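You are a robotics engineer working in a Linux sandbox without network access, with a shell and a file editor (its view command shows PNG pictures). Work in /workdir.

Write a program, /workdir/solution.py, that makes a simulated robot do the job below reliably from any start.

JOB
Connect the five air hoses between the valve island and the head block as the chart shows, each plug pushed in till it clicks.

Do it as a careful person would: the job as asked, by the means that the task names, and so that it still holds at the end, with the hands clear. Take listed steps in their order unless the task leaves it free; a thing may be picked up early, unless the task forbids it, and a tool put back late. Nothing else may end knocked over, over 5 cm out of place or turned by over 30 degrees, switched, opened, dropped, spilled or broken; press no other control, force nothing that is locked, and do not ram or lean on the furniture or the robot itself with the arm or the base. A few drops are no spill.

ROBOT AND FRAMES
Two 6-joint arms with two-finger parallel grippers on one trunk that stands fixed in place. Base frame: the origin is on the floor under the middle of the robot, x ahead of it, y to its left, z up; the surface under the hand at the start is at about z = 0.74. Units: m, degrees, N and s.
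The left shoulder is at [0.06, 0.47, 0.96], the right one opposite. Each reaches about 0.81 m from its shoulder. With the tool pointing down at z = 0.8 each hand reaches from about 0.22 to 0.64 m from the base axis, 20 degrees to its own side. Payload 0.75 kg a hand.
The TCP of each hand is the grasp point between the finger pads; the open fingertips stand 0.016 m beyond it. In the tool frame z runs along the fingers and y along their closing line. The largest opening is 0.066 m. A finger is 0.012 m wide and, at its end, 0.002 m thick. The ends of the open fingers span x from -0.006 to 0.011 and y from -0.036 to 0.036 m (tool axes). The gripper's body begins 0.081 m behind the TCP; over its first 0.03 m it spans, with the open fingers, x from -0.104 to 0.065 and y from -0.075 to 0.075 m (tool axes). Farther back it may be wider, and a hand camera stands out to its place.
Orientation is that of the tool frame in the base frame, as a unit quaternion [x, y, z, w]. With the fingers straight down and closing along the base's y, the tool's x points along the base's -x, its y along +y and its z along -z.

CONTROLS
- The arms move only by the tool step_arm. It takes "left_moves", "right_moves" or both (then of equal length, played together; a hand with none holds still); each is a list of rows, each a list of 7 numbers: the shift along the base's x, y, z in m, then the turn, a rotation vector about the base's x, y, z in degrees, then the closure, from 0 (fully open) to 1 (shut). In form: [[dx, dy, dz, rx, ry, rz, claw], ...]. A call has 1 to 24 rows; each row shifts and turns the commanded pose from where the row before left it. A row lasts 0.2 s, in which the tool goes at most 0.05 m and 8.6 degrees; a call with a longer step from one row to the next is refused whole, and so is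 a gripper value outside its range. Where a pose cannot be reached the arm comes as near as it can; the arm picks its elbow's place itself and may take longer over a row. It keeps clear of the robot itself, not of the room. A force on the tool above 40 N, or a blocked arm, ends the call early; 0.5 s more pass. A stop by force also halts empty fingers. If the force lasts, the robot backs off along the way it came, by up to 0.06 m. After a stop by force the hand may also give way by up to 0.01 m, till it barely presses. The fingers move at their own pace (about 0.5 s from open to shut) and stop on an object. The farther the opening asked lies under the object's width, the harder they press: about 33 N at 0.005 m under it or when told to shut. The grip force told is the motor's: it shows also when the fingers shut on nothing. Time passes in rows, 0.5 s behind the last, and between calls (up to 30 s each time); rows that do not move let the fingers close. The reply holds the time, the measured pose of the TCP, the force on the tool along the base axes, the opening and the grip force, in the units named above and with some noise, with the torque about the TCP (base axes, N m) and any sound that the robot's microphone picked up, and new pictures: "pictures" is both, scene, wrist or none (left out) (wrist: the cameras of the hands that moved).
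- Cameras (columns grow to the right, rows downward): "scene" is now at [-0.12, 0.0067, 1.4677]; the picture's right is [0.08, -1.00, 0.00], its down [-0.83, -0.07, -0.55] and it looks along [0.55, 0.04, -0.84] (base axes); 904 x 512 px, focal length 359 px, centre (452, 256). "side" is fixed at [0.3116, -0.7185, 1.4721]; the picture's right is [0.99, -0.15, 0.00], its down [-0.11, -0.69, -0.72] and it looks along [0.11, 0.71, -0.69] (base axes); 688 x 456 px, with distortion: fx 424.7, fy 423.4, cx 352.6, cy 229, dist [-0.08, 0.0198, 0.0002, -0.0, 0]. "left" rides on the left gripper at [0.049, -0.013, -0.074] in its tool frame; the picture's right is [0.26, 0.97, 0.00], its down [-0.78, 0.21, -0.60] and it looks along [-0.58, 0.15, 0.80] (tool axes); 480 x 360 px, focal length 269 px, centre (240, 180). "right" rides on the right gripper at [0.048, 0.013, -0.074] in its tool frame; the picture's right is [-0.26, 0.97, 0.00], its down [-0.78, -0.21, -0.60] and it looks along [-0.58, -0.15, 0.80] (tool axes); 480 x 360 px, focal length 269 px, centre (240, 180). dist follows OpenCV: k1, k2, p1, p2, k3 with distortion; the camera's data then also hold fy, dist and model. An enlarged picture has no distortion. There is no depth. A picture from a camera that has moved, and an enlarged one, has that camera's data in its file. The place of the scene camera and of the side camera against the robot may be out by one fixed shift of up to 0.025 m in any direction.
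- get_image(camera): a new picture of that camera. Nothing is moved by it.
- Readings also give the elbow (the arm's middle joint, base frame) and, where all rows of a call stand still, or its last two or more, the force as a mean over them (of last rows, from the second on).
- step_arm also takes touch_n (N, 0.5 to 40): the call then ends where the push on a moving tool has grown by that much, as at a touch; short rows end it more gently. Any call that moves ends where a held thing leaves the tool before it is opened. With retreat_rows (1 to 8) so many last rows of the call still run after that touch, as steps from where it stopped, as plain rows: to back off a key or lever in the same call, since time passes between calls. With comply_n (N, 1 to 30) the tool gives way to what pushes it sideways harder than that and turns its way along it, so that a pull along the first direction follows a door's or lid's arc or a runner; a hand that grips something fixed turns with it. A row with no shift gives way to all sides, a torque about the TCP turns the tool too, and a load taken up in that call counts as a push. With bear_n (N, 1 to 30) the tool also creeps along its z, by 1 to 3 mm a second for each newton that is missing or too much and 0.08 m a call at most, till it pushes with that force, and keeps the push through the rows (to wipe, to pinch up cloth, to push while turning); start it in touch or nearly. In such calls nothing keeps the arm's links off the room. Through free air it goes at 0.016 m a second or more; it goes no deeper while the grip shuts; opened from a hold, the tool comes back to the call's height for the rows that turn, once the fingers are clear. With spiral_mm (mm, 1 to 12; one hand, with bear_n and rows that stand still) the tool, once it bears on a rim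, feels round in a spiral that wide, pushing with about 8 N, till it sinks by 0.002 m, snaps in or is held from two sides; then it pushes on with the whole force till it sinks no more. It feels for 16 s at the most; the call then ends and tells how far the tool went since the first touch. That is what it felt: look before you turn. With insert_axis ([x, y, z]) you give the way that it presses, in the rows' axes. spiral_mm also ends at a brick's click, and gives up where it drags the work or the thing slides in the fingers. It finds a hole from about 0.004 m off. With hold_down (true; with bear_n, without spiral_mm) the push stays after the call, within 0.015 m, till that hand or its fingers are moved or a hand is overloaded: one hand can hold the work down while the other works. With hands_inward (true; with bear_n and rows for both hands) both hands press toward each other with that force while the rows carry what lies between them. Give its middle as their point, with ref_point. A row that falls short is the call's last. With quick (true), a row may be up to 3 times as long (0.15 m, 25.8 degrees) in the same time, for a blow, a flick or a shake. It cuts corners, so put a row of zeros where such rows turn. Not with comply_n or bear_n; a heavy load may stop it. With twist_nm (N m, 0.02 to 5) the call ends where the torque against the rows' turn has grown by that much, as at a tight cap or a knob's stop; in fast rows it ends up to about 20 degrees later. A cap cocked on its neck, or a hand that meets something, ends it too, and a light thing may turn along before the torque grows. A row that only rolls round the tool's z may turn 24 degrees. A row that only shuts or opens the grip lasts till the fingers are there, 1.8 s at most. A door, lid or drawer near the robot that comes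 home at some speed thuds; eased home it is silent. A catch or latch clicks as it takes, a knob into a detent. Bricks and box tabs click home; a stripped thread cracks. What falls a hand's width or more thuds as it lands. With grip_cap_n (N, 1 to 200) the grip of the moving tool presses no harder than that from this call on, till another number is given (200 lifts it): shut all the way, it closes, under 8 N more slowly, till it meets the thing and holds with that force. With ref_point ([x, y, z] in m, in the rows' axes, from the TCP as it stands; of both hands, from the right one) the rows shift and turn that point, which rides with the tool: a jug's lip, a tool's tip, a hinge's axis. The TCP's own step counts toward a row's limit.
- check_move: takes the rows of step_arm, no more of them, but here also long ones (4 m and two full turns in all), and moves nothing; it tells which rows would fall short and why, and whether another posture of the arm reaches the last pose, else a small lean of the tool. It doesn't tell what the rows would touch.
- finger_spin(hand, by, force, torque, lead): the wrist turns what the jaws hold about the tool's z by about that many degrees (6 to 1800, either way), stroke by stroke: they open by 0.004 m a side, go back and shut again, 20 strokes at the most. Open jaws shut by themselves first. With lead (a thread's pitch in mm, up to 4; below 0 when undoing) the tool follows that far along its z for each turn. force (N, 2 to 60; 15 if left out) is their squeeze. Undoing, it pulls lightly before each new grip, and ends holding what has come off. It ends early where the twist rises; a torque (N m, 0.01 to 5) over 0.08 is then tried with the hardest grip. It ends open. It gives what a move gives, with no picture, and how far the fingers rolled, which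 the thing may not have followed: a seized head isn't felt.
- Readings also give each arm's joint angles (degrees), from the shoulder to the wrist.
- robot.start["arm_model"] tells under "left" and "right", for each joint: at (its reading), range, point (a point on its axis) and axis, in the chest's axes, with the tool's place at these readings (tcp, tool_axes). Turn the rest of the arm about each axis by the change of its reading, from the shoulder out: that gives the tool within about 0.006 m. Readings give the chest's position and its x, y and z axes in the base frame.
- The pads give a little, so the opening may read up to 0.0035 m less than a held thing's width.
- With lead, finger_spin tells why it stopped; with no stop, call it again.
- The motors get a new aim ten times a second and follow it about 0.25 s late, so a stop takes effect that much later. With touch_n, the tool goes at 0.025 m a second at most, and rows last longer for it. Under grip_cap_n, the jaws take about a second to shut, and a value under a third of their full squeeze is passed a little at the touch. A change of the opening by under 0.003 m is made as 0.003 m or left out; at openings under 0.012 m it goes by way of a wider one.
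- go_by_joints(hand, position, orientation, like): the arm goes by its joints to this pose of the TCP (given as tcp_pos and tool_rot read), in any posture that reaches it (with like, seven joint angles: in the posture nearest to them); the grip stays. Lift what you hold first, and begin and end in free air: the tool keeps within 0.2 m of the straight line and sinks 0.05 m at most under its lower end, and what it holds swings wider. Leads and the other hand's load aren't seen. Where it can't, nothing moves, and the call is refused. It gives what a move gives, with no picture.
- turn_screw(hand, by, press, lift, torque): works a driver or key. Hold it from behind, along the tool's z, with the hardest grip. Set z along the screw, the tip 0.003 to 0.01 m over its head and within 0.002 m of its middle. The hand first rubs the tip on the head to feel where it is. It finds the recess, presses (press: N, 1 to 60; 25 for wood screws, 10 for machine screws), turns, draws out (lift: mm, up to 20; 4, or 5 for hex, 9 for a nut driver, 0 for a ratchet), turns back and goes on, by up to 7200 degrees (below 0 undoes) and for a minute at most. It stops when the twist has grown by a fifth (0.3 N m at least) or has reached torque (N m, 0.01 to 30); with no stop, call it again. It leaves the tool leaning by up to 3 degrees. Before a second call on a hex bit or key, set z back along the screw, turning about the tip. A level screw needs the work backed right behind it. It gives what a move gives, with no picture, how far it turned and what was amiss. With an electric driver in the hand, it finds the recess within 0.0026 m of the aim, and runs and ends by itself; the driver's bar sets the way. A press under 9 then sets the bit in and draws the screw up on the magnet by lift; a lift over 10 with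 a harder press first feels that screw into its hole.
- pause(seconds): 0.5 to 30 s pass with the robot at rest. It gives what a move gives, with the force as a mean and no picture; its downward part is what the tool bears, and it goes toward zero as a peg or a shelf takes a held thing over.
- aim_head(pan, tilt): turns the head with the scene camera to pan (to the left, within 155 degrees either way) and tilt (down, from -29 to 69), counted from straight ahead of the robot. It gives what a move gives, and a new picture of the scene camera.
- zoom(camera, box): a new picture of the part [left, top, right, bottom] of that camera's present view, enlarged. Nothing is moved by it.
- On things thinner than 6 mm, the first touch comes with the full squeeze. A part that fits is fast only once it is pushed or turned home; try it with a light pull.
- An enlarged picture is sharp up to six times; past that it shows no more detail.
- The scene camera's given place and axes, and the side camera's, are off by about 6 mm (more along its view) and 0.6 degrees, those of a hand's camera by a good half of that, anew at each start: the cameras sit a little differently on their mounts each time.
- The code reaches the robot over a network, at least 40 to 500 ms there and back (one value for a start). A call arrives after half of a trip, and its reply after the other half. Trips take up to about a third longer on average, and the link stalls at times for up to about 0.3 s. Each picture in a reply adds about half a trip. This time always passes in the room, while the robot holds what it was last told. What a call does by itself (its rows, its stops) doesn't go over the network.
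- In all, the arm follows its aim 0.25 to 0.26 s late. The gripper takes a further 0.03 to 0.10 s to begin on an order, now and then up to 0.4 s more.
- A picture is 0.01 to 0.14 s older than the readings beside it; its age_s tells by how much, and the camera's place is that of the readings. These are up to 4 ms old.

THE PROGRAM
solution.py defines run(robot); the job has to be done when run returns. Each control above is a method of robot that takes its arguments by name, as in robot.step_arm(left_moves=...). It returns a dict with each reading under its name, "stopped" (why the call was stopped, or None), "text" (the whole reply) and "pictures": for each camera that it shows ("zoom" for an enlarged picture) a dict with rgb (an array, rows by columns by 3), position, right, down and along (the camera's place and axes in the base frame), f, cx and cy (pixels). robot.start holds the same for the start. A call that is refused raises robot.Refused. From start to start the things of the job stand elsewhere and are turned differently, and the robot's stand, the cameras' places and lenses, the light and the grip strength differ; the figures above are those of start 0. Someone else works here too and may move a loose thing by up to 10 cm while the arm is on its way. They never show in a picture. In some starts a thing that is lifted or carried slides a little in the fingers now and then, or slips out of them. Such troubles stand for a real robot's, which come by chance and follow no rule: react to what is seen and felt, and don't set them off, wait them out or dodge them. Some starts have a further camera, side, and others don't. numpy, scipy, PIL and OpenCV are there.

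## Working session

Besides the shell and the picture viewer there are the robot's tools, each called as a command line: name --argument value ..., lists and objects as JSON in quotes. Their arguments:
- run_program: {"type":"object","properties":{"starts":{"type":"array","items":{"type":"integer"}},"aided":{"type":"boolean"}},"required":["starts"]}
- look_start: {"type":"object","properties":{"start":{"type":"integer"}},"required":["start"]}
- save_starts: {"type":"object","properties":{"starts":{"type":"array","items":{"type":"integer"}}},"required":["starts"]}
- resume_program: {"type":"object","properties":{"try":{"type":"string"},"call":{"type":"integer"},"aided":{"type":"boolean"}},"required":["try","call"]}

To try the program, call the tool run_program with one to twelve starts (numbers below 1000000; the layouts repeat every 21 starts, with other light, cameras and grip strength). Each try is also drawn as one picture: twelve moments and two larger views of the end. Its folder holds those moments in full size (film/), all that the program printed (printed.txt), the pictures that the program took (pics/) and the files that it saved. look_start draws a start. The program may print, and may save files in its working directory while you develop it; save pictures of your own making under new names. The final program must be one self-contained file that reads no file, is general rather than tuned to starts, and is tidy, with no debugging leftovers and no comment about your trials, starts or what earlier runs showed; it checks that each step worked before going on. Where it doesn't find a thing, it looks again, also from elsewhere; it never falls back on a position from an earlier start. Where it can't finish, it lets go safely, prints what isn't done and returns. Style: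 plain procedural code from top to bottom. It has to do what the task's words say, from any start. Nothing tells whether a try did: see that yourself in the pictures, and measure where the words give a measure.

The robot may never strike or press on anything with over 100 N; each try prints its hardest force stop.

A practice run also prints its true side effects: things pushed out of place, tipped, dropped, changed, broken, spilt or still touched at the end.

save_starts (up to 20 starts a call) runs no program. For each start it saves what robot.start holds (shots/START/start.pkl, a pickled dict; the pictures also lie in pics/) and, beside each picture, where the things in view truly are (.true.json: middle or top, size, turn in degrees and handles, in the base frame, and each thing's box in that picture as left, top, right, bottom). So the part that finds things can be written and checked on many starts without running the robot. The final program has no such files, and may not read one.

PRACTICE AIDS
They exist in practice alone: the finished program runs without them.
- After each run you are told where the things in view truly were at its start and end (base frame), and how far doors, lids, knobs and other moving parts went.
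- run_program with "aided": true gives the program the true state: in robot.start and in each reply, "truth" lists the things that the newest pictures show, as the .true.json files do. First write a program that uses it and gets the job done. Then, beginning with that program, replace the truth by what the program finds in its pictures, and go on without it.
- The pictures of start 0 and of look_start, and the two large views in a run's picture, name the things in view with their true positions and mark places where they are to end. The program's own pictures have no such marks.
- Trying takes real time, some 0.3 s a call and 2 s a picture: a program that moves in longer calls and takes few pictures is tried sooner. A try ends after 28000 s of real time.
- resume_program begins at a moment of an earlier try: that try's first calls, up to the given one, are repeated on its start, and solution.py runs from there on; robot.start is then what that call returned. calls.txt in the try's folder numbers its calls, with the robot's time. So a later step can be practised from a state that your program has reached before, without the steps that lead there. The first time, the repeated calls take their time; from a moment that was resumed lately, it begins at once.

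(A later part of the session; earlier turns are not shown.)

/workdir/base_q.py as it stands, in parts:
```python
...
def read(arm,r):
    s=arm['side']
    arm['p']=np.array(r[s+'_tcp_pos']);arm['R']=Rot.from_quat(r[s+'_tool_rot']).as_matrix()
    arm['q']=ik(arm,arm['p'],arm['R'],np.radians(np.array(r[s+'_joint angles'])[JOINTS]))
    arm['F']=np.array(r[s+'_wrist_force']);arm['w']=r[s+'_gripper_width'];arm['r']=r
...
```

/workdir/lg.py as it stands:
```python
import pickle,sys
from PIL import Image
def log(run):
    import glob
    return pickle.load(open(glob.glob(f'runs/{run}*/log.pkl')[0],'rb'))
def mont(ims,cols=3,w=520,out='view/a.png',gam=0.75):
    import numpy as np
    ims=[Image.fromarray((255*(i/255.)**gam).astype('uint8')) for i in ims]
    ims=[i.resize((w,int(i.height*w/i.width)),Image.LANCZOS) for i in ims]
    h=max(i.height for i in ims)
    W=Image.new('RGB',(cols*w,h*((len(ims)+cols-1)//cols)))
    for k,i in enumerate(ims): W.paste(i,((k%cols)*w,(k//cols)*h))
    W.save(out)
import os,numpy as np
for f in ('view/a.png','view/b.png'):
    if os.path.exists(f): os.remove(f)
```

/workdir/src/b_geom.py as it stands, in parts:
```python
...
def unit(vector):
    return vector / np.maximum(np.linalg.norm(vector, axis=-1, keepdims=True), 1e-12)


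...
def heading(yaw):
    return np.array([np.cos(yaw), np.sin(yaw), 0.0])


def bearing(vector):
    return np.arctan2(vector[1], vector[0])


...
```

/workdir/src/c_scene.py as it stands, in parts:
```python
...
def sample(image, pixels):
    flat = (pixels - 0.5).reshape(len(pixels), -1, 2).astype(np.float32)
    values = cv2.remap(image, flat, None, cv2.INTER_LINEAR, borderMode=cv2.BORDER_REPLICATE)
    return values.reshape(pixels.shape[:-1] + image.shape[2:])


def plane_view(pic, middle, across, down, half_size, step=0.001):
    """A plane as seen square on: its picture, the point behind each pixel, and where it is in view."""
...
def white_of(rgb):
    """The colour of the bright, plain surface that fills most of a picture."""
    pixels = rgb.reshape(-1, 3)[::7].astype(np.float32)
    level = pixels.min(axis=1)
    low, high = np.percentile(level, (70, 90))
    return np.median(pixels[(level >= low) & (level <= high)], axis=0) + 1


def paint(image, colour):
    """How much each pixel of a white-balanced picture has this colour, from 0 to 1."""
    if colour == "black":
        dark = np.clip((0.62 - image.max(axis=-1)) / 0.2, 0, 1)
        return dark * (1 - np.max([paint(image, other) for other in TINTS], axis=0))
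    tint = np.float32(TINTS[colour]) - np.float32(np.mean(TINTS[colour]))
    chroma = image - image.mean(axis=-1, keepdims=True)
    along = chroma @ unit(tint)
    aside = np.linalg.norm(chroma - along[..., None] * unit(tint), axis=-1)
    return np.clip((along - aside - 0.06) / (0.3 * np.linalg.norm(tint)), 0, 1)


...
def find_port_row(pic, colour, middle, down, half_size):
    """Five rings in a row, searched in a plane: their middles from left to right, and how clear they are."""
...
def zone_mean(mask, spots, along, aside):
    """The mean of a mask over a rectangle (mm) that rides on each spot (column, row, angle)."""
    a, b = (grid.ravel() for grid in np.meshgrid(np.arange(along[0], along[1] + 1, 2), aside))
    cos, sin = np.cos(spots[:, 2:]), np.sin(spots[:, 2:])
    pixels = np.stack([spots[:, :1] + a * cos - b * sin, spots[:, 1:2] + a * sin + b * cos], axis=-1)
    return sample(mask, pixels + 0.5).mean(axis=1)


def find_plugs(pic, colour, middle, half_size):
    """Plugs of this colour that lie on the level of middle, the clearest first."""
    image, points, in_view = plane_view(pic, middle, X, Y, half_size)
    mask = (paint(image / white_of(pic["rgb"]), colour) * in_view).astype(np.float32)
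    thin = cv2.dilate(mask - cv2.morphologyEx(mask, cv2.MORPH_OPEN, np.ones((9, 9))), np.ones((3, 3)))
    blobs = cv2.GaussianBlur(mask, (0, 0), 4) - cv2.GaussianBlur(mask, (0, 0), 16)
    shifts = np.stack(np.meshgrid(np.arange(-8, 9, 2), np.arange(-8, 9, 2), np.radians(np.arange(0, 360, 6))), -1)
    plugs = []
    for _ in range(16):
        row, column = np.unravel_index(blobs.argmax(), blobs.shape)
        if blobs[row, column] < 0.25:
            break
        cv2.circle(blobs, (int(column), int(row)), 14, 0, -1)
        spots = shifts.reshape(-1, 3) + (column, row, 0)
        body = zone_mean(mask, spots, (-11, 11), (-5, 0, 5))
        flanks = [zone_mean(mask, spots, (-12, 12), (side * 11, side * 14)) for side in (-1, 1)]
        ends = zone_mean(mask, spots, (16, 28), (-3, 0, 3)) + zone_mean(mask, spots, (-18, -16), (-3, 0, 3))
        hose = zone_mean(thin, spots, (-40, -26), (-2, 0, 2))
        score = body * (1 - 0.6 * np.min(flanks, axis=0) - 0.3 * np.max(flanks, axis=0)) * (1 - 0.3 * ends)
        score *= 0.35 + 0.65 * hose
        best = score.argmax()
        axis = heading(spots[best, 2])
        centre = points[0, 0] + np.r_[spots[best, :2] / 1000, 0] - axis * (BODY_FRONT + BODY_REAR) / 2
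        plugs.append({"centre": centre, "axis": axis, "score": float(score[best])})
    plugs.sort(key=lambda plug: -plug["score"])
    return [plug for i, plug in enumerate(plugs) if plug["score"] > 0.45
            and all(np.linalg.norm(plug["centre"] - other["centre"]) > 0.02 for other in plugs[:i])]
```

View /workdir/view/a.png

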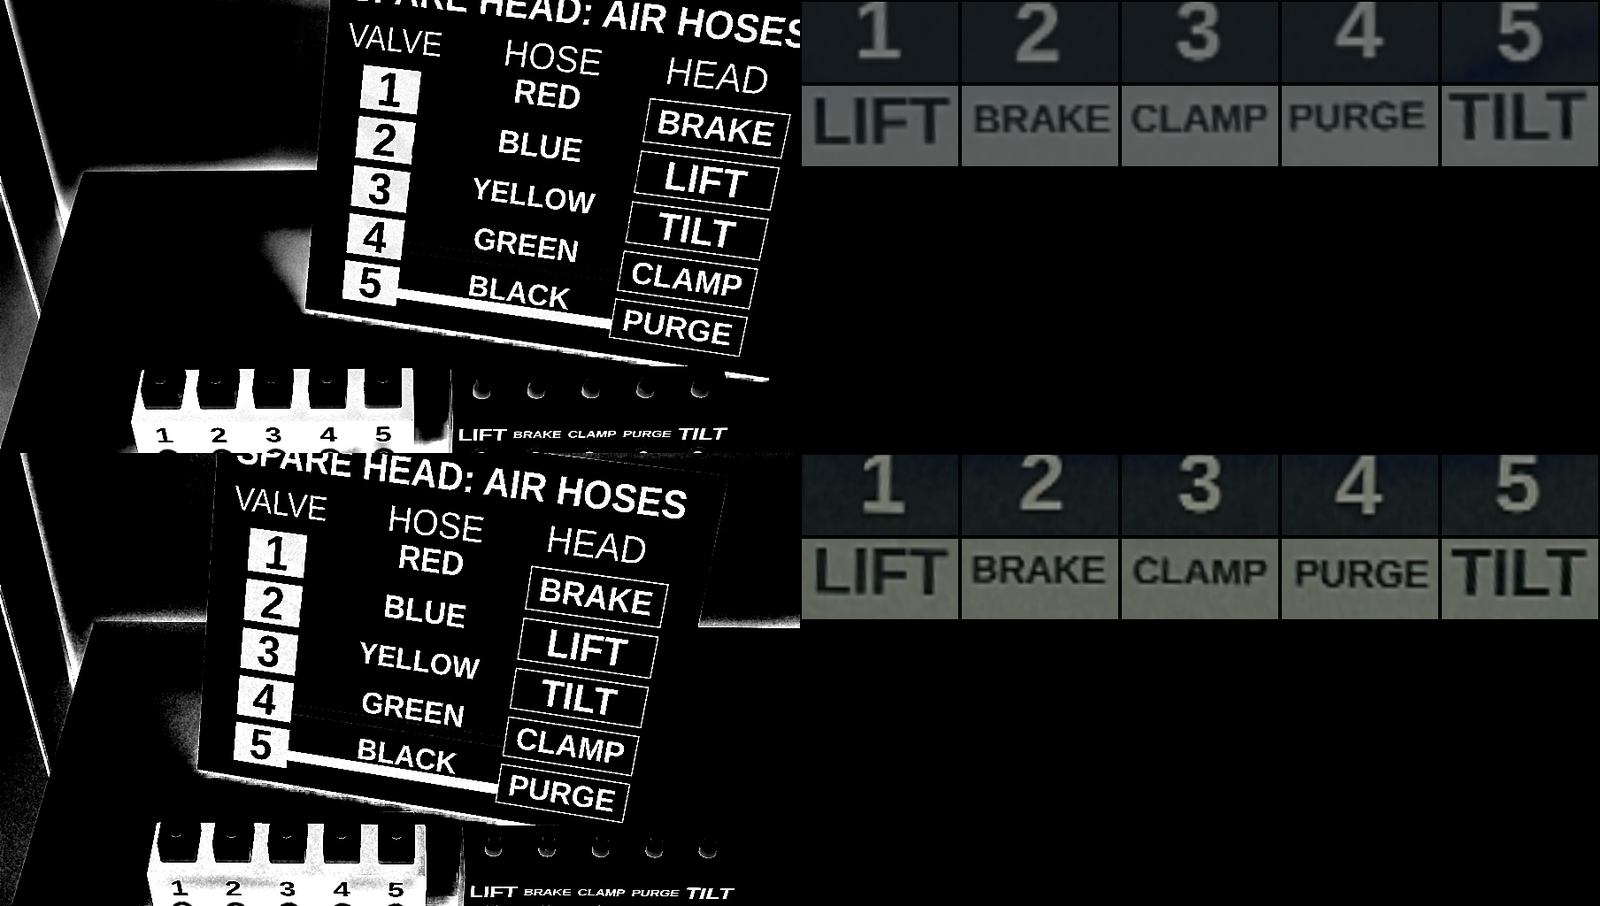

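```bash
cd /workdir && cat > src/d_chart.py <<'E'


# ---------------------------------------------------------------- reading the chart

def find_bar(mask):
    """The left and right end of the largest straight, slender bar in a mask, or None."""
    solid = cv2.morphologyEx((mask > 0.5).astype(np.uint8), cv2.MORPH_OPEN, np.ones((6, 6)))
    outlines = cv2.findContours(solid, cv2.RETR_EXTERNAL, cv2.CHAIN_APPROX_NONE)[0]
    for outline in sorted(outlines, key=cv2.contourArea, reverse=True):
        box = cv2.minAreaRect(outline)
        thickness, length = sorted(box[1])
        if length > max(100, 12 * thickness) and cv2.contourArea(outline) > 0.7 * thickness * length:
            points = cv2.boxPoints(box)
            return points[np.argsort(points[:, 0])].reshape(2, 2, 2).mean(axis=1) + 0.5
    return None


def lettering(image, light_on_dark):
    """The writing in a patch, cut to its bounds and brought to one size, for comparison."""
    grey = image.mean(axis=-1) * (1 if light_on_dark else -1)
    ground, peak = np.percentile(grey, (45, 95))
    ink = np.clip((grey - ground) / max(peak - ground, 1e-3), 0, 1).astype(np.float32)
    count, parts, stats, _ = cv2.connectedComponentsWithStats((ink > 0.5).astype(np.uint8))
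    rim = np.unique(np.r_[parts[0], parts[-1]])
    keep = [i for i in range(1, count) if i not in rim and stats[i, cv2.CC_STAT_HEIGHT] > 0.2 * len(ink)]
    if not keep:
        return np.zeros(64 * 24)
    left, top, width, height = cv2.boundingRect(np.isin(parts, keep).astype(np.uint8))
    shape = cv2.resize(ink[top:top + height, left:left + width], (64, 24), interpolation=cv2.INTER_AREA)
    shape = cv2.GaussianBlur(shape, (0, 0), 1.2).ravel()
    return unit(shape - shape.mean())


def port_labels(pic, ports, light_on_dark):
    along = unit(ports[-1] - ports[0])
    patches = [plane_view(pic, port + 0.024 * Z, along, -Z, (0.021, 0.012), 0.00025)[0] for port in ports]
    return np.array([lettering(patch, light_on_dark) for patch in patches])


def read_chart(pic, labels):
    """For each hose colour, the port of each block whose label the chart shows; None if it is unclear."""
    image = pic["rgb"].astype(np.float32)
    balanced = cv2.GaussianBlur(image, (0, 0), 1) / white_of(image)
    bars = [find_bar(paint(balanced, colour)) for colour in TINTS]
    if any(bar is None for bar in bars):
        return None
    heights = np.mean(bars, axis=1)[:, 1]
    gaps = np.diff(np.sort(heights))
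    lines = np.r_[0, np.cumsum(np.round(gaps / max(gaps.min(), 1)))][np.argsort(np.argsort(heights))].tolist()
    grid = np.float32([(end, line) for line in lines for end in (0, 1)])
    warp = cv2.findHomography(grid, np.reshape(bars, (-1, 2)))[0]
    if warp is None or max(lines) > 4:
        return None

    def patch(source, start, end, line, half_height):
        places = np.meshgrid(np.arange(start, end, 0.004), line + np.arange(-half_height, half_height, 0.016))
        return sample(source, cv2.perspectiveTransform(np.stack(places, axis=-1), warp))

    free = [line for line in range(int(max(lines)) - 4, 5) if line not in lines]
    lines.append(max(free, key=lambda line: patch(paint(balanced, "black"), 0.05, 0.95, line, 0.05).mean()))
    plan = {colour: {} for colour in COLOURS}
    for block, span in (("valve", (-0.25, -0.03)), ("head", (0.98, 1.62))):
        written = np.array([lettering(patch(image, *span, line, 0.35), block == "valve") for line in lines])
        likeness = written @ labels[block].T
        rows, ports = linear_sum_assignment(-likeness)
        DEBUG(block, likeness, rows, ports)
        if np.sort(likeness[rows, ports])[1] < 0.5:
            return None
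        for colour, port in zip(COLOURS, ports):
            plan[colour][block] = int(port)
    return plan
E
cat > t1.py <<'E'
from lg import *
import time
for f in ('a_head','b_geom','c_scene','d_chart'): exec(open(f'src/{f}.py').read())
np.set_printoptions(precision=2,suppress=True,linewidth=200)
def DEBUG(b,l,r,p):
    m=l.copy();m[r,p]=-1
    print(' ',b,l[r,p],'margin',(l[r,p]-m.max(1)).min().round(2),end='')
for s in (21,23,24,25,26,27,28,29,30,31,32):
    L=log(f'006_start{s}');t=time.time()
    pic=L[4]['pics']['zoom'];lab={}
    for b,col in RING_COLOURS.items():
        P,sc=find_port_row(pic,col,np.array([.55,0,TABLE+PORT_HEIGHT]),X,(.33,.06))
        lab[b]=port_labels(pic,P,b=='valve')
    t1=time.time()
    pl=read_chart(L[5]['pics']['zoom'],lab)
    print('  ',s,pl and [(p['valve'],p['head']) for c,p in pl.items()],round(time.time()-t1,1))
    pic=L[3]['pics']['zoom'];o=[];t1=time.time()
    for c in COLOURS:
        T=[np.array(t['centre']) for t in L[3]['truth'] if t['name']==c+' plug']
        F=find_plugs(pic,c,np.array([.39,0,TABLE+PLUG_REST]),(.22,.52))
        o.append(c[:3]+' '+' '.join('%s%.2f@%d'%('' if min(np.linalg.norm(t-f['centre']) for t in T)<.035 else 'FALSE%s'%f['centre'][:2],f['score'],np.degrees(bearing(f['axis']))) for f in F))
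    print('      ',' | '.join(o),round(time.time()-t1,1))
E
OMP_NUM_THREADS=1 python3 t1.py
```

```text
  valve [0. 0. 0. 0. 0.] margin 0.0   21 None 0.8
       red 0.99@84 0.97@-78 | blu 0.85@-102 0.82@78 FALSE[0.51 0.06]0.45@-96 | yel 1.00@-90 0.97@90 | gre 0.96@-72 0.96@102 | bla 0.70@-108 0.64@78 FALSE[ 0.62 -0.39]0.45@174 5.2
  valve [0. 0. 0. 0. 0.] margin 0.0   23 None 0.8
       red 1.00@90 1.00@-90 | blu 0.92@90 0.85@-90 | yel 1.00@90 0.97@-90 | gre 0.97@-84 0.94@90 | bla 0.72@-120 0.50@90 5.2
  valve [0. 0. 0. 0. 0.] margin 0.0   24 None 0.8
       red 1.00@96 0.99@-84 | blu 0.80@84 0.68@-90 | yel 0.99@-90 0.92@84 | gre 0.98@102 0.98@-78 | bla 0.69@84 0.62@-102 FALSE[0.46 0.5 ]0.45@-90 5.5
  valve [0. 0. 0. 0. 0.] margin 0.0   25 None 0.7
       red 1.00@90 1.00@-84 | blu 0.92@114 0.77@-90 | yel 1.00@84 | gre 0.98@102 0.93@-84 | bla 0.73@96 0.71@-78 5.0
  valve [0. 0. 0. 0. 0.] margin 0.0   26 None 0.9
       red 1.00@90 1.00@-90 | blu 0.81@84 0.76@-96 | yel 1.00@90 1.00@-90 | gre 0.95@84 0.89@-96 | bla FALSE[ 0.58 -0.48]0.51@162 0.48@78 5.0
  valve [0. 0. 0. 0. 0.] margin 0.0   27 None 0.7
       red 0.97@66 0.95@-102 | blu 0.80@-90 0.77@90 | yel 1.00@-90 0.96@84 | gre 0.97@84 0.97@-90 | bla FALSE[ 0.62 -0.17]0.67@180 0.55@-84 FALSE[ 0.6  -0.48]0.50@156 4.6
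  valve [0. 0. 0. 0. 0.] margin 0.0   28 None 0.7
       red 1.00@84 0.99@-72 | blu 0.77@-84 0.72@90 | yel 1.00@-96 0.96@84 | gre 0.98@-90 0.96@90 | bla 0.66@-108 0.58@66 5.1
  valve [0. 0. 0. 0. 0.] margin 0.0   29 None 0.8
       red 0.99@90 0.97@-84 | blu 0.81@84 0.74@-90 | yel 1.00@-90 1.00@90 | gre 1.00@90 0.96@-90 | bla 0.85@90 0.60@-102 FALSE[ 0.59 -0.47]0.53@168 4.7
  valve [0. 0. 0. 0. 0.] margin 0.0   30 None 0.7
       red 1.00@-90 1.00@90 FALSE[ 0.6 -0.4]0.46@150 | blu 0.85@84 0.81@-90 | yel 0.97@-84 0.55@90 | gre 0.98@84 0.98@-96 | bla 0.58@-102 0.55@84 4.9
  valve [0. 0. 0. 0. 0.] margin 0.0   31 None 0.8
       red 0.99@-78 0.98@90 | blu 0.87@90 0.77@-90 | yel 0.99@90 0.95@-90 | gre 0.99@84 0.93@-96 | bla 0.72@-108 FALSE[ 0.36 -0.02]0.48@72 0.48@90 5.8
  valve [0. 0. 0. 0. 0.] margin 0.0   32 None 0.7
       red 1.00@-90 0.99@72 | blu 0.83@-90 0.72@90 | yel 0.97@-84 0.95@90 | gre 0.96@-90 0.94@84 | bla 0.66@-96 4.3
```

```bash
cd /workdir && cat > t1.py <<'E'
from lg import *
for f in ('a_head','b_geom','c_scene','d_chart'): exec(open(f'src/{f}.py').read())
np.set_printoptions(precision=2,suppress=True,linewidth=200)
ims=[];PP=[]
_l=lettering
def lettering(im,l):
    PP.append(cv2.resize(im,(160,90)));return _l(im,l)
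def DEBUG(*a):pass
for s in (26,):
    L=log(f'006_start{s}');pic=L[4]['pics']['zoom'];lab={}
    for b,col in RING_COLOURS.items():
        P,sc=find_port_row(pic,col,np.array([.55,0,TABLE+PORT_HEIGHT]),X,(.33,.06))
        lab[b]=port_labels(pic,P,b=='valve');print(np.linalg.norm(lab[b],axis=1))
    read_chart(L[5]['pics']['zoom'],lab)
    ims.append(np.vstack([np.hstack(PP[i:i+5]) for i in range(0,len(PP),5)]))
    pic=L[3]['pics']['zoom']
    im,_,_=plane_view(pic,np.array([.39,0,.747]),-Y,-X,(.5,.22));w=white_of(pic['rgb']);print(w,np.median(im[150:350,300:700],(0,1)))
    ims+=[im]+[np.dstack([paint(im/w,c)*255]*3) for c in ('blue','black')]
mont(ims,2,900,gam=1)
E
OMP_NUM_THREADS=1 python3 t1.py
```

```text
[1. 1. 1. 1. 1.]
[1. 1. 1. 1. 1.]
[158. 150. 123.] [144.62 136.01 109.97]
```

View /workdir/view/a.png

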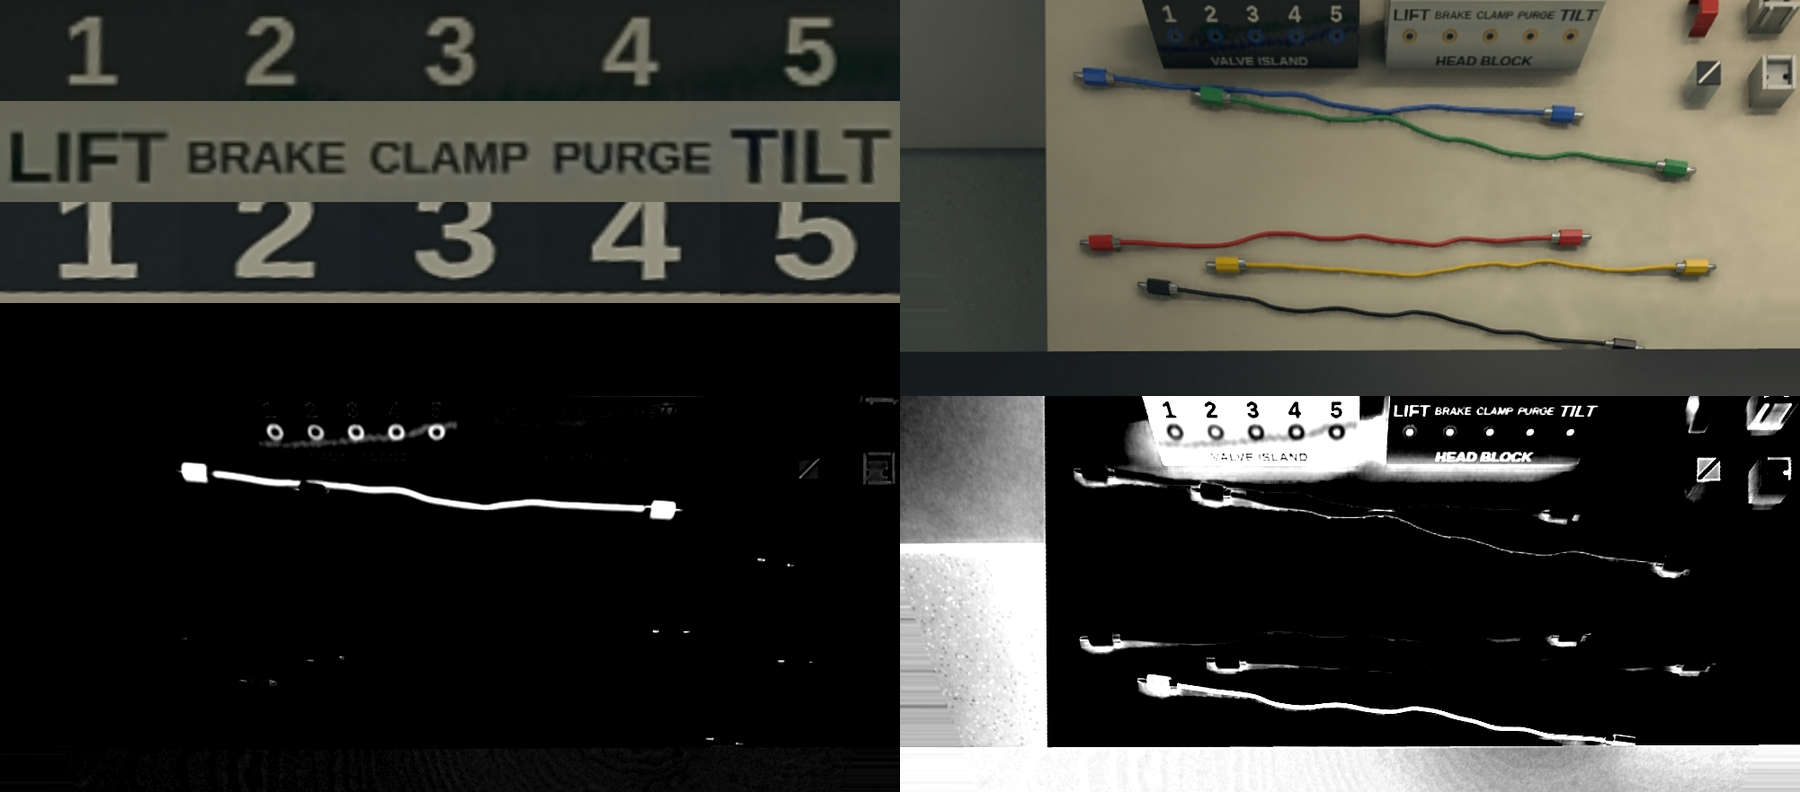

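```bash
cd /workdir && python3 - <<'E'
s=open('src/c_scene.py').read()
s=s.replace('dark = np.clip((0.62 - image.max(axis=-1)) / 0.2, 0, 1)','dark = np.clip((0.58 - image.max(axis=-1)) / 0.3, 0, 1)')
s=s.replace('return np.clip((along - aside - 0.06) / (0.3 * np.linalg.norm(tint)), 0, 1)','share = (along - aside) / np.linalg.norm(tint) / (0.4 + 0.6 * image.mean(axis=-1) / np.mean(TINTS[colour]))\n    return np.clip((share - 0.2) / 0.35, 0, 1)')
a=s.index('def find_plugs')
s=s[:a]+'''def find_plugs(pic, colour, middle, half_size):
    """Plugs of this colour that lie on the level of middle, the clearest first."""
    image, points, in_view = plane_view(pic, middle, X, Y, half_size)
    mask = (paint(image / white_of(pic["rgb"]), colour) * in_view).astype(np.float32)
    blobs = cv2.GaussianBlur(mask, (0, 0), 4) - cv2.GaussianBlur(mask, (0, 0), 16)
    shifts = np.stack(np.meshgrid(np.arange(-6, 7, 2), np.arange(-6, 7, 2), np.radians(np.arange(0, 360, 6))), -1)
    plugs = []
    for _ in range(24):
        row, column = np.unravel_index(blobs.argmax(), blobs.shape)
        if blobs[row, column] < 0.25:
            break
        cv2.circle(blobs, (int(column), int(row)), 12, 0, -1)
        spots = shifts.reshape(-1, 3) + (column, row, 0)
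        body = np.mean([zone_mean(mask, spots, (-10, 10), (side,)) ** 0.5 for side in (-5, 0, 5)], axis=0) ** 2
        flanks = [zone_mean(mask, spots, (-12, 12), (side * 12, side * 15)) for side in (-1, 1)]
        nose = zone_mean(mask, spots, (18, 34), (-4, 0, 4))
        lanes = np.array([zone_mean(mask, spots, (-42, -26), (side,)) for side in range(-10, 11, 2)])
        hose = np.clip(1.3 * (lanes[4:7] - (lanes[1:4] + lanes[7:10]) / 2).max(axis=0), 0, 1)
        score = body * (1 - 0.7 * np.min(flanks, axis=0) - 0.2 * np.max(flanks, axis=0)) * (1 - 0.5 * nose)
        score *= 0.3 + 0.7 * hose
        best = score.argmax()
        axis = heading(spots[best, 2])
        centre = points[0, 0] + np.r_[spots[best, :2] / 1000, 0] - axis * (BODY_FRONT + BODY_REAR) / 2
        plugs.append({"centre": centre, "axis": axis, "score": float(score[best])})
    plugs.sort(key=lambda plug: -plug["score"])
    return [plug for i, plug in enumerate(plugs) if plug["score"] > 0.4
            and all(np.linalg.norm(plug["centre"] - other["centre"]) > 0.02 for other in plugs[:i])]
'''
open('src/c_scene.py','w').write(s)
s=open('src/d_chart.py').read()
s=s.replace('patch(image, *span, line, 0.35)','patch(image, *span, line - 0.1, 0.38)')
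open('src/d_chart.py','w').write(s)
E
cat > t3.py <<'E'
from lg import *
import time
for f in ('a_head','b_geom','c_scene','d_chart'): exec(open(f'src/{f}.py').read())
np.set_printoptions(precision=2,suppress=True,linewidth=200)
def DEBUG(b,l,r,p):
    m=l.copy();m[r,p]=-1
    print(' ',b,l[r,p].min().round(2),'margin',(l[r,p]-m.max(1)).min().round(2),end='')
for s in (21,23,24,25,26,27,28,29,30,31,32):
    L=log(f'006_start{s}');t=time.time()
    pic=L[4]['pics']['zoom'];lab={}
    for b,col in RING_COLOURS.items():
        P,sc=find_port_row(pic,col,np.array([.55,0,TABLE+PORT_HEIGHT]),X,(.33,.06))
        lab[b]=port_labels(pic,P,b=='valve')
    t1=time.time()
    pl=read_chart(L[5]['pics']['zoom'],lab)
    print('  ',s,pl and [p['valve']*10+p['head'] for c,p in pl.items()],round(time.time()-t1,1))
    pic=L[3]['pics']['zoom'];o=[];t1=time.time()
    for c in COLOURS:
        T=[np.array(t['centre']) for t in L[3]['truth'] if t['name']==c+' plug']
        F=find_plugs(pic,c,np.array([.39,0,TABLE+PLUG_REST]),(.22,.52))
        o.append(c[:3]+' '+' '.join('%s%.2f@%d'%('' if min(np.linalg.norm(t-f['centre']) for t in T)<.035 else 'FALSE%s'%f['centre'][:2],f['score'],np.degrees(bearing(f['axis']))) for f in F))
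    print('      ',' | '.join(o),round(time.time()-t1,1))
E
OMP_NUM_THREADS=1 python3 t3.py
```

```text
  valve 0.95 margin 0.37  head 0.78 margin 0.52   21 [1, 10, 24, 32, 43] 1.1
       red 1.00@84 1.00@-84 FALSE[ 0.59 -0.4 ]0.69@174 FALSE[ 0.62 -0.41]0.62@-36 | blu 1.00@-108 1.00@78 FALSE[0.58 0.1 ]0.57@84 FALSE[0.58 0.06]0.54@-84 FALSE[0.54 0.2 ]0.52@66 FALSE[0.58 0.01]0.42@-96 | yel 1.00@84 0.94@-90 | gre 1.00@96 1.00@-78 | bla 0.89@72 0.76@-102 FALSE[0.22 0.42]0.61@18 FALSE[ 0.56 -0.03]0.60@168 FALSE[0.61 0.22]0.59@168 FALSE[ 0.59 -0.03]0.58@6 FALSE[0.56 0.21]0.50@-162 FALSE[0.44 0.35]0.47@-96 6.2
  valve 0.96 margin 0.34  head 0.8 margin 0.5   23 [1, 10, 24, 32, 43] 1.0
       red 1.00@-90 1.00@90 FALSE[ 0.58 -0.41]0.69@162 FALSE[ 0.6  -0.42]0.62@-30 | blu 1.00@90 1.00@-90 | yel 1.00@90 1.00@-90 | gre 1.00@-90 1.00@90 | bla 0.92@84 0.83@-120 FALSE[0.54 0.19]0.56@-162 FALSE[0.21 0.42]0.53@12 FALSE[ 0.6  -0.01]0.50@-12 FALSE[0.59 0.21]0.49@29 FALSE[ 0.54 -0.01]0.45@-90 FALSE[0.43 0.34]0.41@-96 6.3
  valve 0.95 margin 0.37  head 0.89 margin 0.63   24 [1, 10, 24, 32, 43] 1.0
       red 1.00@90 1.00@-90 FALSE[ 0.59 -0.4 ]0.70@162 FALSE[ 0.61 -0.41]0.60@-30 | blu 1.00@-90 1.00@90 FALSE[0.47 0.02]0.40@72 | yel 1.00@90 0.94@-84 | gre 1.00@-78 1.00@102 | bla 0.96@84 0.82@-102 FALSE[0.23 0.43]0.59@90 FALSE[0.61 0.21]0.58@168 FALSE[0.55 0.19]0.57@-162 FALSE[ 0.55 -0.01]0.47@-90 FALSE[ 0.6  -0.01]0.45@168 FALSE[ 0.22 -0.44]0.40@-96 6.3
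  valve 0.0 margin 0.0  head 0.91 margin 0.63   25 [1, 10, 24, 32, 43] 1.0
       red 1.00@-90 1.00@90 FALSE[ 0.59 -0.39]0.70@174 FALSE[ 0.62 -0.41]0.61@-30 | blu 1.00@-90 1.00@114 | yel 1.00@90 | gre 1.00@102 1.00@-84 FALSE[0.48 0.07]0.40@-72 | bla 0.96@96 0.64@-84 FALSE[0.22 0.43]0.55@18 FALSE[0.61 0.21]0.52@168 FALSE[0.55 0.2 ]0.48@-162 FALSE[ 0.61 -0.01]0.42@-18 FALSE[0.45 0.34]0.41@-90 FALSE[0.45 0.5 ]0.41@96 6.0
  valve 0.97 margin 0.39  head 0.82 margin 0.56   26 [1, 10, 24, 32, 43] 1.0
       red 1.00@-90 1.00@90 FALSE[ 0.58 -0.39]0.68@162 FALSE[ 0.61 -0.4 ]0.60@-30 | blu 1.00@-90 1.00@84 FALSE[0.57 0.1 ]0.45@84 FALSE[0.57 0.06]0.44@-84 FALSE[0.57 0.01]0.44@-78 | yel 1.00@90 0.98@-90 | gre 1.00@78 1.00@-96 | bla 0.94@78 FALSE[ 0.58 -0.03]0.56@6 FALSE[ 0.55 -0.03]0.52@168 FALSE[0.21 0.42]0.50@18 FALSE[0.6  0.22]0.44@29 FALSE[ 0.6 -0. ]0.41@168 6.2
  valve 0.0 margin 0.0   27 None 1.0
       red 1.00@-102 1.00@66 FALSE[ 0.59 -0.39]0.70@174 | blu 1.00@-90 1.00@90 FALSE[0.61 0.22]0.42@180 | yel 1.00@90 0.88@-90 | gre 1.00@-90 1.00@90 | bla 0.91@84 0.61@-84 FALSE[ 0.59 -0.03]0.58@6 FALSE[ 0.57 -0.03]0.54@168 FALSE[0.22 0.43]0.45@18 FALSE[ 0.61 -0.39]0.41@180 6.3
  valve 0.0 margin 0.0   28 None 1.0
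       red 1.00@90 1.00@-72 FALSE[ 0.57 -0.4 ]0.69@162 FALSE[ 0.6  -0.41]0.58@-30 | blu 1.00@-90 1.00@90 | yel 1.00@78 0.99@-96 | gre 1.00@96 1.00@-90 | bla 0.83@-102 0.66@66 FALSE[0.21 0.42]0.56@12 FALSE[ 0.59 -0.01]0.52@-12 FALSE[ 0.54 -0.01]0.49@174 FALSE[0.54 0.19]0.49@-162 FALSE[0.58 0.21]0.47@29 FALSE[0.43 0.33]0.40@-96 6.3
  valve 0.0 margin 0.0  head 0.9 margin 0.64   29 [1, 10, 24, 32, 43] 1.0
       red 1.00@90 1.00@-90 FALSE[ 0.58 -0.39]0.69@162 | blu 1.00@-90 1.00@90 FALSE[0.52 0.04]0.40@72 | yel 1.00@-90 1.00@90 | gre 1.00@-90 1.00@90 | bla 0.96@90 0.75@-96 FALSE[ 0.55 -0.  ]0.56@180 FALSE[0.22 0.43]0.52@18 FALSE[ 0.59 -0.  ]0.49@168 FALSE[0.6  0.21]0.49@29 FALSE[0.55 0.2 ]0.47@-162 FALSE[ 0.53 -0.52]0.46@180 FALSE[0.44 0.34]0.40@-96 6.0
  valve 0.0 margin 0.0  head 0.95 margin 0.67   30 [1, 10, 24, 32, 43] 1.1
       red 1.00@-90 1.00@90 FALSE[ 0.6  -0.41]0.68@162 | blu 1.00@-90 1.00@84 FALSE[0.58 0.13]0.54@102 FALSE[0.58 0.09]0.52@102 FALSE[0.58 0.18]0.51@102 FALSE[0.59 0.05]0.50@-96 | yel 0.94@-90 | gre 1.00@-90 1.00@84 | bla 0.94@84 0.80@-102 FALSE[ 0.59 -0.05]0.57@6 FALSE[ 0.57 -0.04]0.57@174 FALSE[0.23 0.43]0.56@18 FALSE[0.62 0.2 ]0.55@24 FALSE[0.55 0.19]0.49@-167 5.6
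  valve 0.91 margin 0.35  head 0.83 margin 0.57   31 [1, 10, 24, 32, 43] 0.7
       red 1.00@90 1.00@-78 FALSE[ 0.57 -0.33]0.72@162 FALSE[ 0.59 -0.34]0.60@-30 | blu 1.00@-90 1.00@90 FALSE[0.57 0.17]0.48@90 FALSE[0.56 0.13]0.48@-96 FALSE[0.56 0.08]0.47@-96 | yel 1.00@90 0.86@-90 | gre 1.00@-90 1.00@78 | bla 0.95@90 0.77@-108 FALSE[ 0.51 -0.47]0.72@90 FALSE[0.54 0.03]0.57@180 FALSE[0.57 0.03]0.55@12 FALSE[0.2  0.42]0.48@12 FALSE[ 0.51 -0.51]0.47@-84 FALSE[ 0.56 -0.46]0.46@-174 FALSE[ 0.36 -0.02]0.44@72 4.9
  valve 0.0 margin 0.0  head 0.05 margin -0.04   32 [1, 10, 24, 32, 43] 1.0
       red 1.00@66 1.00@-90 FALSE[ 0.58 -0.41]0.66@162 FALSE[ 0.6  -0.42]0.60@-30 | blu 1.00@-90 1.00@90 FALSE[0.57 0.04]0.58@102 FALSE[0.58 0.19]0.55@90 FALSE[0.57 0.13]0.55@96 FALSE[0.57 0.09]0.54@96 FALSE[ 0.57 -0.  ]0.54@-96 | yel 0.93@90 0.88@-84 | gre 1.00@90 0.99@-96 | bla 0.93@90 0.70@-90 FALSE[0.6 0.2]0.53@-167 FALSE[ 0.58 -0.05]0.51@6 FALSE[ 0.55 -0.05]0.51@174 FALSE[0.21 0.42]0.47@12 FALSE[ 0.6  -0.02]0.44@-18 5.4
```

```bash
cd /workdir && python3 - <<'E'
s=open('src/d_chart.py').read()
s=s.replace("(45, 95)","(30, 95)")
s=s.replace("    count, parts, stats, _ = cv2.connectedComponentsWithStats((ink > 0.5).astype(np.uint8))\n",
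"    strokes = cv2.morphologyEx((ink > 0.5).astype(np.uint8), cv2.MORPH_OPEN, np.ones((3, 3)))\n    count, parts, stats, _ = cv2.connectedComponentsWithStats(strokes)\n")
s=s.replace("> 0.2 * len(ink)]","> 0.15 * len(ink)]")
s=s.replace('patch(image, *span, line - 0.1, 0.38)','patch(image, *span, line - 0.1, 0.46)').replace('(0.98, 1.62)','(1.01, 1.6)').replace('(0.021, 0.012)','(0.021, 0.0135)').replace('0.024 * Z','0.0235 * Z')
open('src/d_chart.py','w').write(s)
s=open('src/c_scene.py').read()
s=s.replace('def find_plugs(pic, colour, middle, half_size):\n    """Plugs of this colour that lie on the level of middle, the clearest first."""','def find_plugs(pic, colour, middle, half_size, hose_length=0.0):\n    """Plugs of this colour on the level of middle, with so much hose showing, the clearest first."""')
s=s.replace("    shifts = np.stack(","""    lines = (mask - cv2.morphologyEx(mask, cv2.MORPH_OPEN, np.ones((11, 11))) > 0.4).astype(np.uint8)
    _, parts, stats, _ = cv2.connectedComponentsWithStats(cv2.dilate(lines, np.ones((9, 9))))
    spans = np.r_[0, np.hypot(stats[1:, cv2.CC_STAT_WIDTH], stats[1:, cv2.CC_STAT_HEIGHT])] / 1000
    long_hose = (spans[parts] >= hose_length).astype(np.float32)
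    shifts = np.stack(""")
s=s.replace("(lanes[4:7] - (lanes[1:4] + lanes[7:10]) / 2).max(axis=0), 0, 1)\n","(lanes[4:7] - np.maximum(lanes[1:4], lanes[7:10])).max(axis=0), 0, 1)\n        hose *= zone_mean(long_hose, spots, (-42, -26), (0,))\n")
open('src/c_scene.py','w').write(s)
E
sed -i 's/(.22,.52))/(.22,.52),.09)/' t3.py; OMP_NUM_THREADS=1 python3 t3.py
```

```text
  valve 0.95 margin 0.33  head 0.68 margin 0.42   21 [1, 10, 24, 32, 43] 0.8
       red 1.00@84 1.00@-84 | blu 1.00@-108 1.00@78 FALSE[0.58 0.06]0.51@-84 FALSE[0.54 0.2 ]0.50@-96 FALSE[0.57 0.1 ]0.47@-66 | yel 1.00@84 0.94@-90 | gre 1.00@96 1.00@-78 | bla 0.89@72 0.76@-102 FALSE[ 0.57 -0.03]0.48@168 5.0
  valve 0.96 margin 0.35  head 0.79 margin 0.51   23 [1, 10, 24, 32, 43] 0.7
       red 1.00@-90 1.00@90 | blu 1.00@90 1.00@-90 | yel 1.00@90 1.00@-90 | gre 1.00@-90 1.00@90 | bla 0.92@84 0.83@-120 4.8
  valve 0.95 margin 0.4  head 0.88 margin 0.63   24 [1, 10, 24, 32, 43] 0.8
       red 1.00@90 1.00@-90 | blu 1.00@-90 1.00@90 | yel 1.00@90 0.94@-84 | gre 1.00@-78 1.00@102 | bla 0.96@84 0.82@-102 4.2
  valve 0.0 margin 0.0  head 0.89 margin 0.6   25 [1, 10, 24, 32, 43] 0.7
       red 1.00@-90 1.00@90 | blu 1.00@-90 1.00@114 | yel 1.00@90 | gre 1.00@102 1.00@-84 FALSE[0.48 0.07]0.40@-72 | bla 0.96@96 0.64@-84 5.4
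  valve 0.97 margin 0.38  head 0.82 margin 0.54   26 [1, 10, 24, 32, 43] 0.7
       red 1.00@-90 1.00@90 | blu 1.00@-90 1.00@84 | yel 1.00@90 0.98@-90 | gre 1.00@78 1.00@-96 | bla 0.93@78 FALSE[ 0.56 -0.03]0.43@168 4.0
  valve 0.94 margin 0.41  head 0.89 margin 0.64   27 [1, 10, 24, 32, 43] 0.7
       red 1.00@-102 1.00@66 | blu 1.00@-90 1.00@90 | yel 1.00@90 0.88@-90 | gre 1.00@-90 1.00@90 | bla 0.91@84 0.61@-84 4.2
  valve 0.93 margin 0.34  head 0.78 margin 0.52   28 [1, 10, 24, 32, 43] 0.8
       red 1.00@90 1.00@-72 | blu 1.00@-90 1.00@90 | yel 1.00@78 0.99@-96 | gre 1.00@96 1.00@-90 | bla 0.83@-102 0.66@66 4.6
  valve 0.95 margin 0.38  head 0.88 margin 0.64   29 [1, 10, 24, 32, 43] 0.7
       red 1.00@90 1.00@-90 | blu 1.00@-90 1.00@90 FALSE[0.52 0.04]0.40@72 | yel 1.00@-90 1.00@90 | gre 1.00@-90 1.00@90 | bla 0.96@90 0.75@-96 5.2
  valve 0.93 margin 0.36  head 0.94 margin 0.67   30 [1, 10, 24, 32, 43] 0.7
       red 1.00@-90 1.00@90 | blu 1.00@-90 1.00@84 FALSE[0.58 0.13]0.45@102 FALSE[0.59 0.19]0.44@90 FALSE[0.58 0.09]0.44@102 FALSE[0.59 0.04]0.40@-96 | yel 0.94@-90 | gre 1.00@-90 1.00@84 | bla 0.94@84 0.80@-102 4.4
  valve 0.95 margin 0.38  head 0.84 margin 0.6   31 [1, 10, 24, 32, 43] 0.7
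       red 1.00@90 1.00@-78 | blu 1.00@-90 1.00@90 FALSE[0.57 0.17]0.42@90 FALSE[0.56 0.13]0.40@-96 | yel 1.00@90 0.86@-90 | gre 1.00@-90 1.00@78 | bla 0.93@90 0.77@-108 FALSE[ 0.51 -0.47]0.72@90 FALSE[ 0.51 -0.51]0.46@-84 FALSE[ 0.51 -0.53]0.44@-84 FALSE[ 0.36 -0.02]0.44@72 4.1
  valve 0.95 margin 0.37  head 0.75 margin 0.49   32 [1, 10, 24, 32, 43] 0.7
       red 1.00@66 1.00@-90 | blu 1.00@-90 1.00@90 FALSE[0.58 0.19]0.55@90 FALSE[0.57 0.04]0.51@102 FALSE[0.57 0.13]0.46@96 FALSE[0.57 0.09]0.45@90 FALSE[ 0.57 -0.  ]0.45@-96 | yel 0.93@90 0.88@-84 | gre 1.00@90 0.99@-96 | bla 0.90@90 0.70@-90 3.8
```

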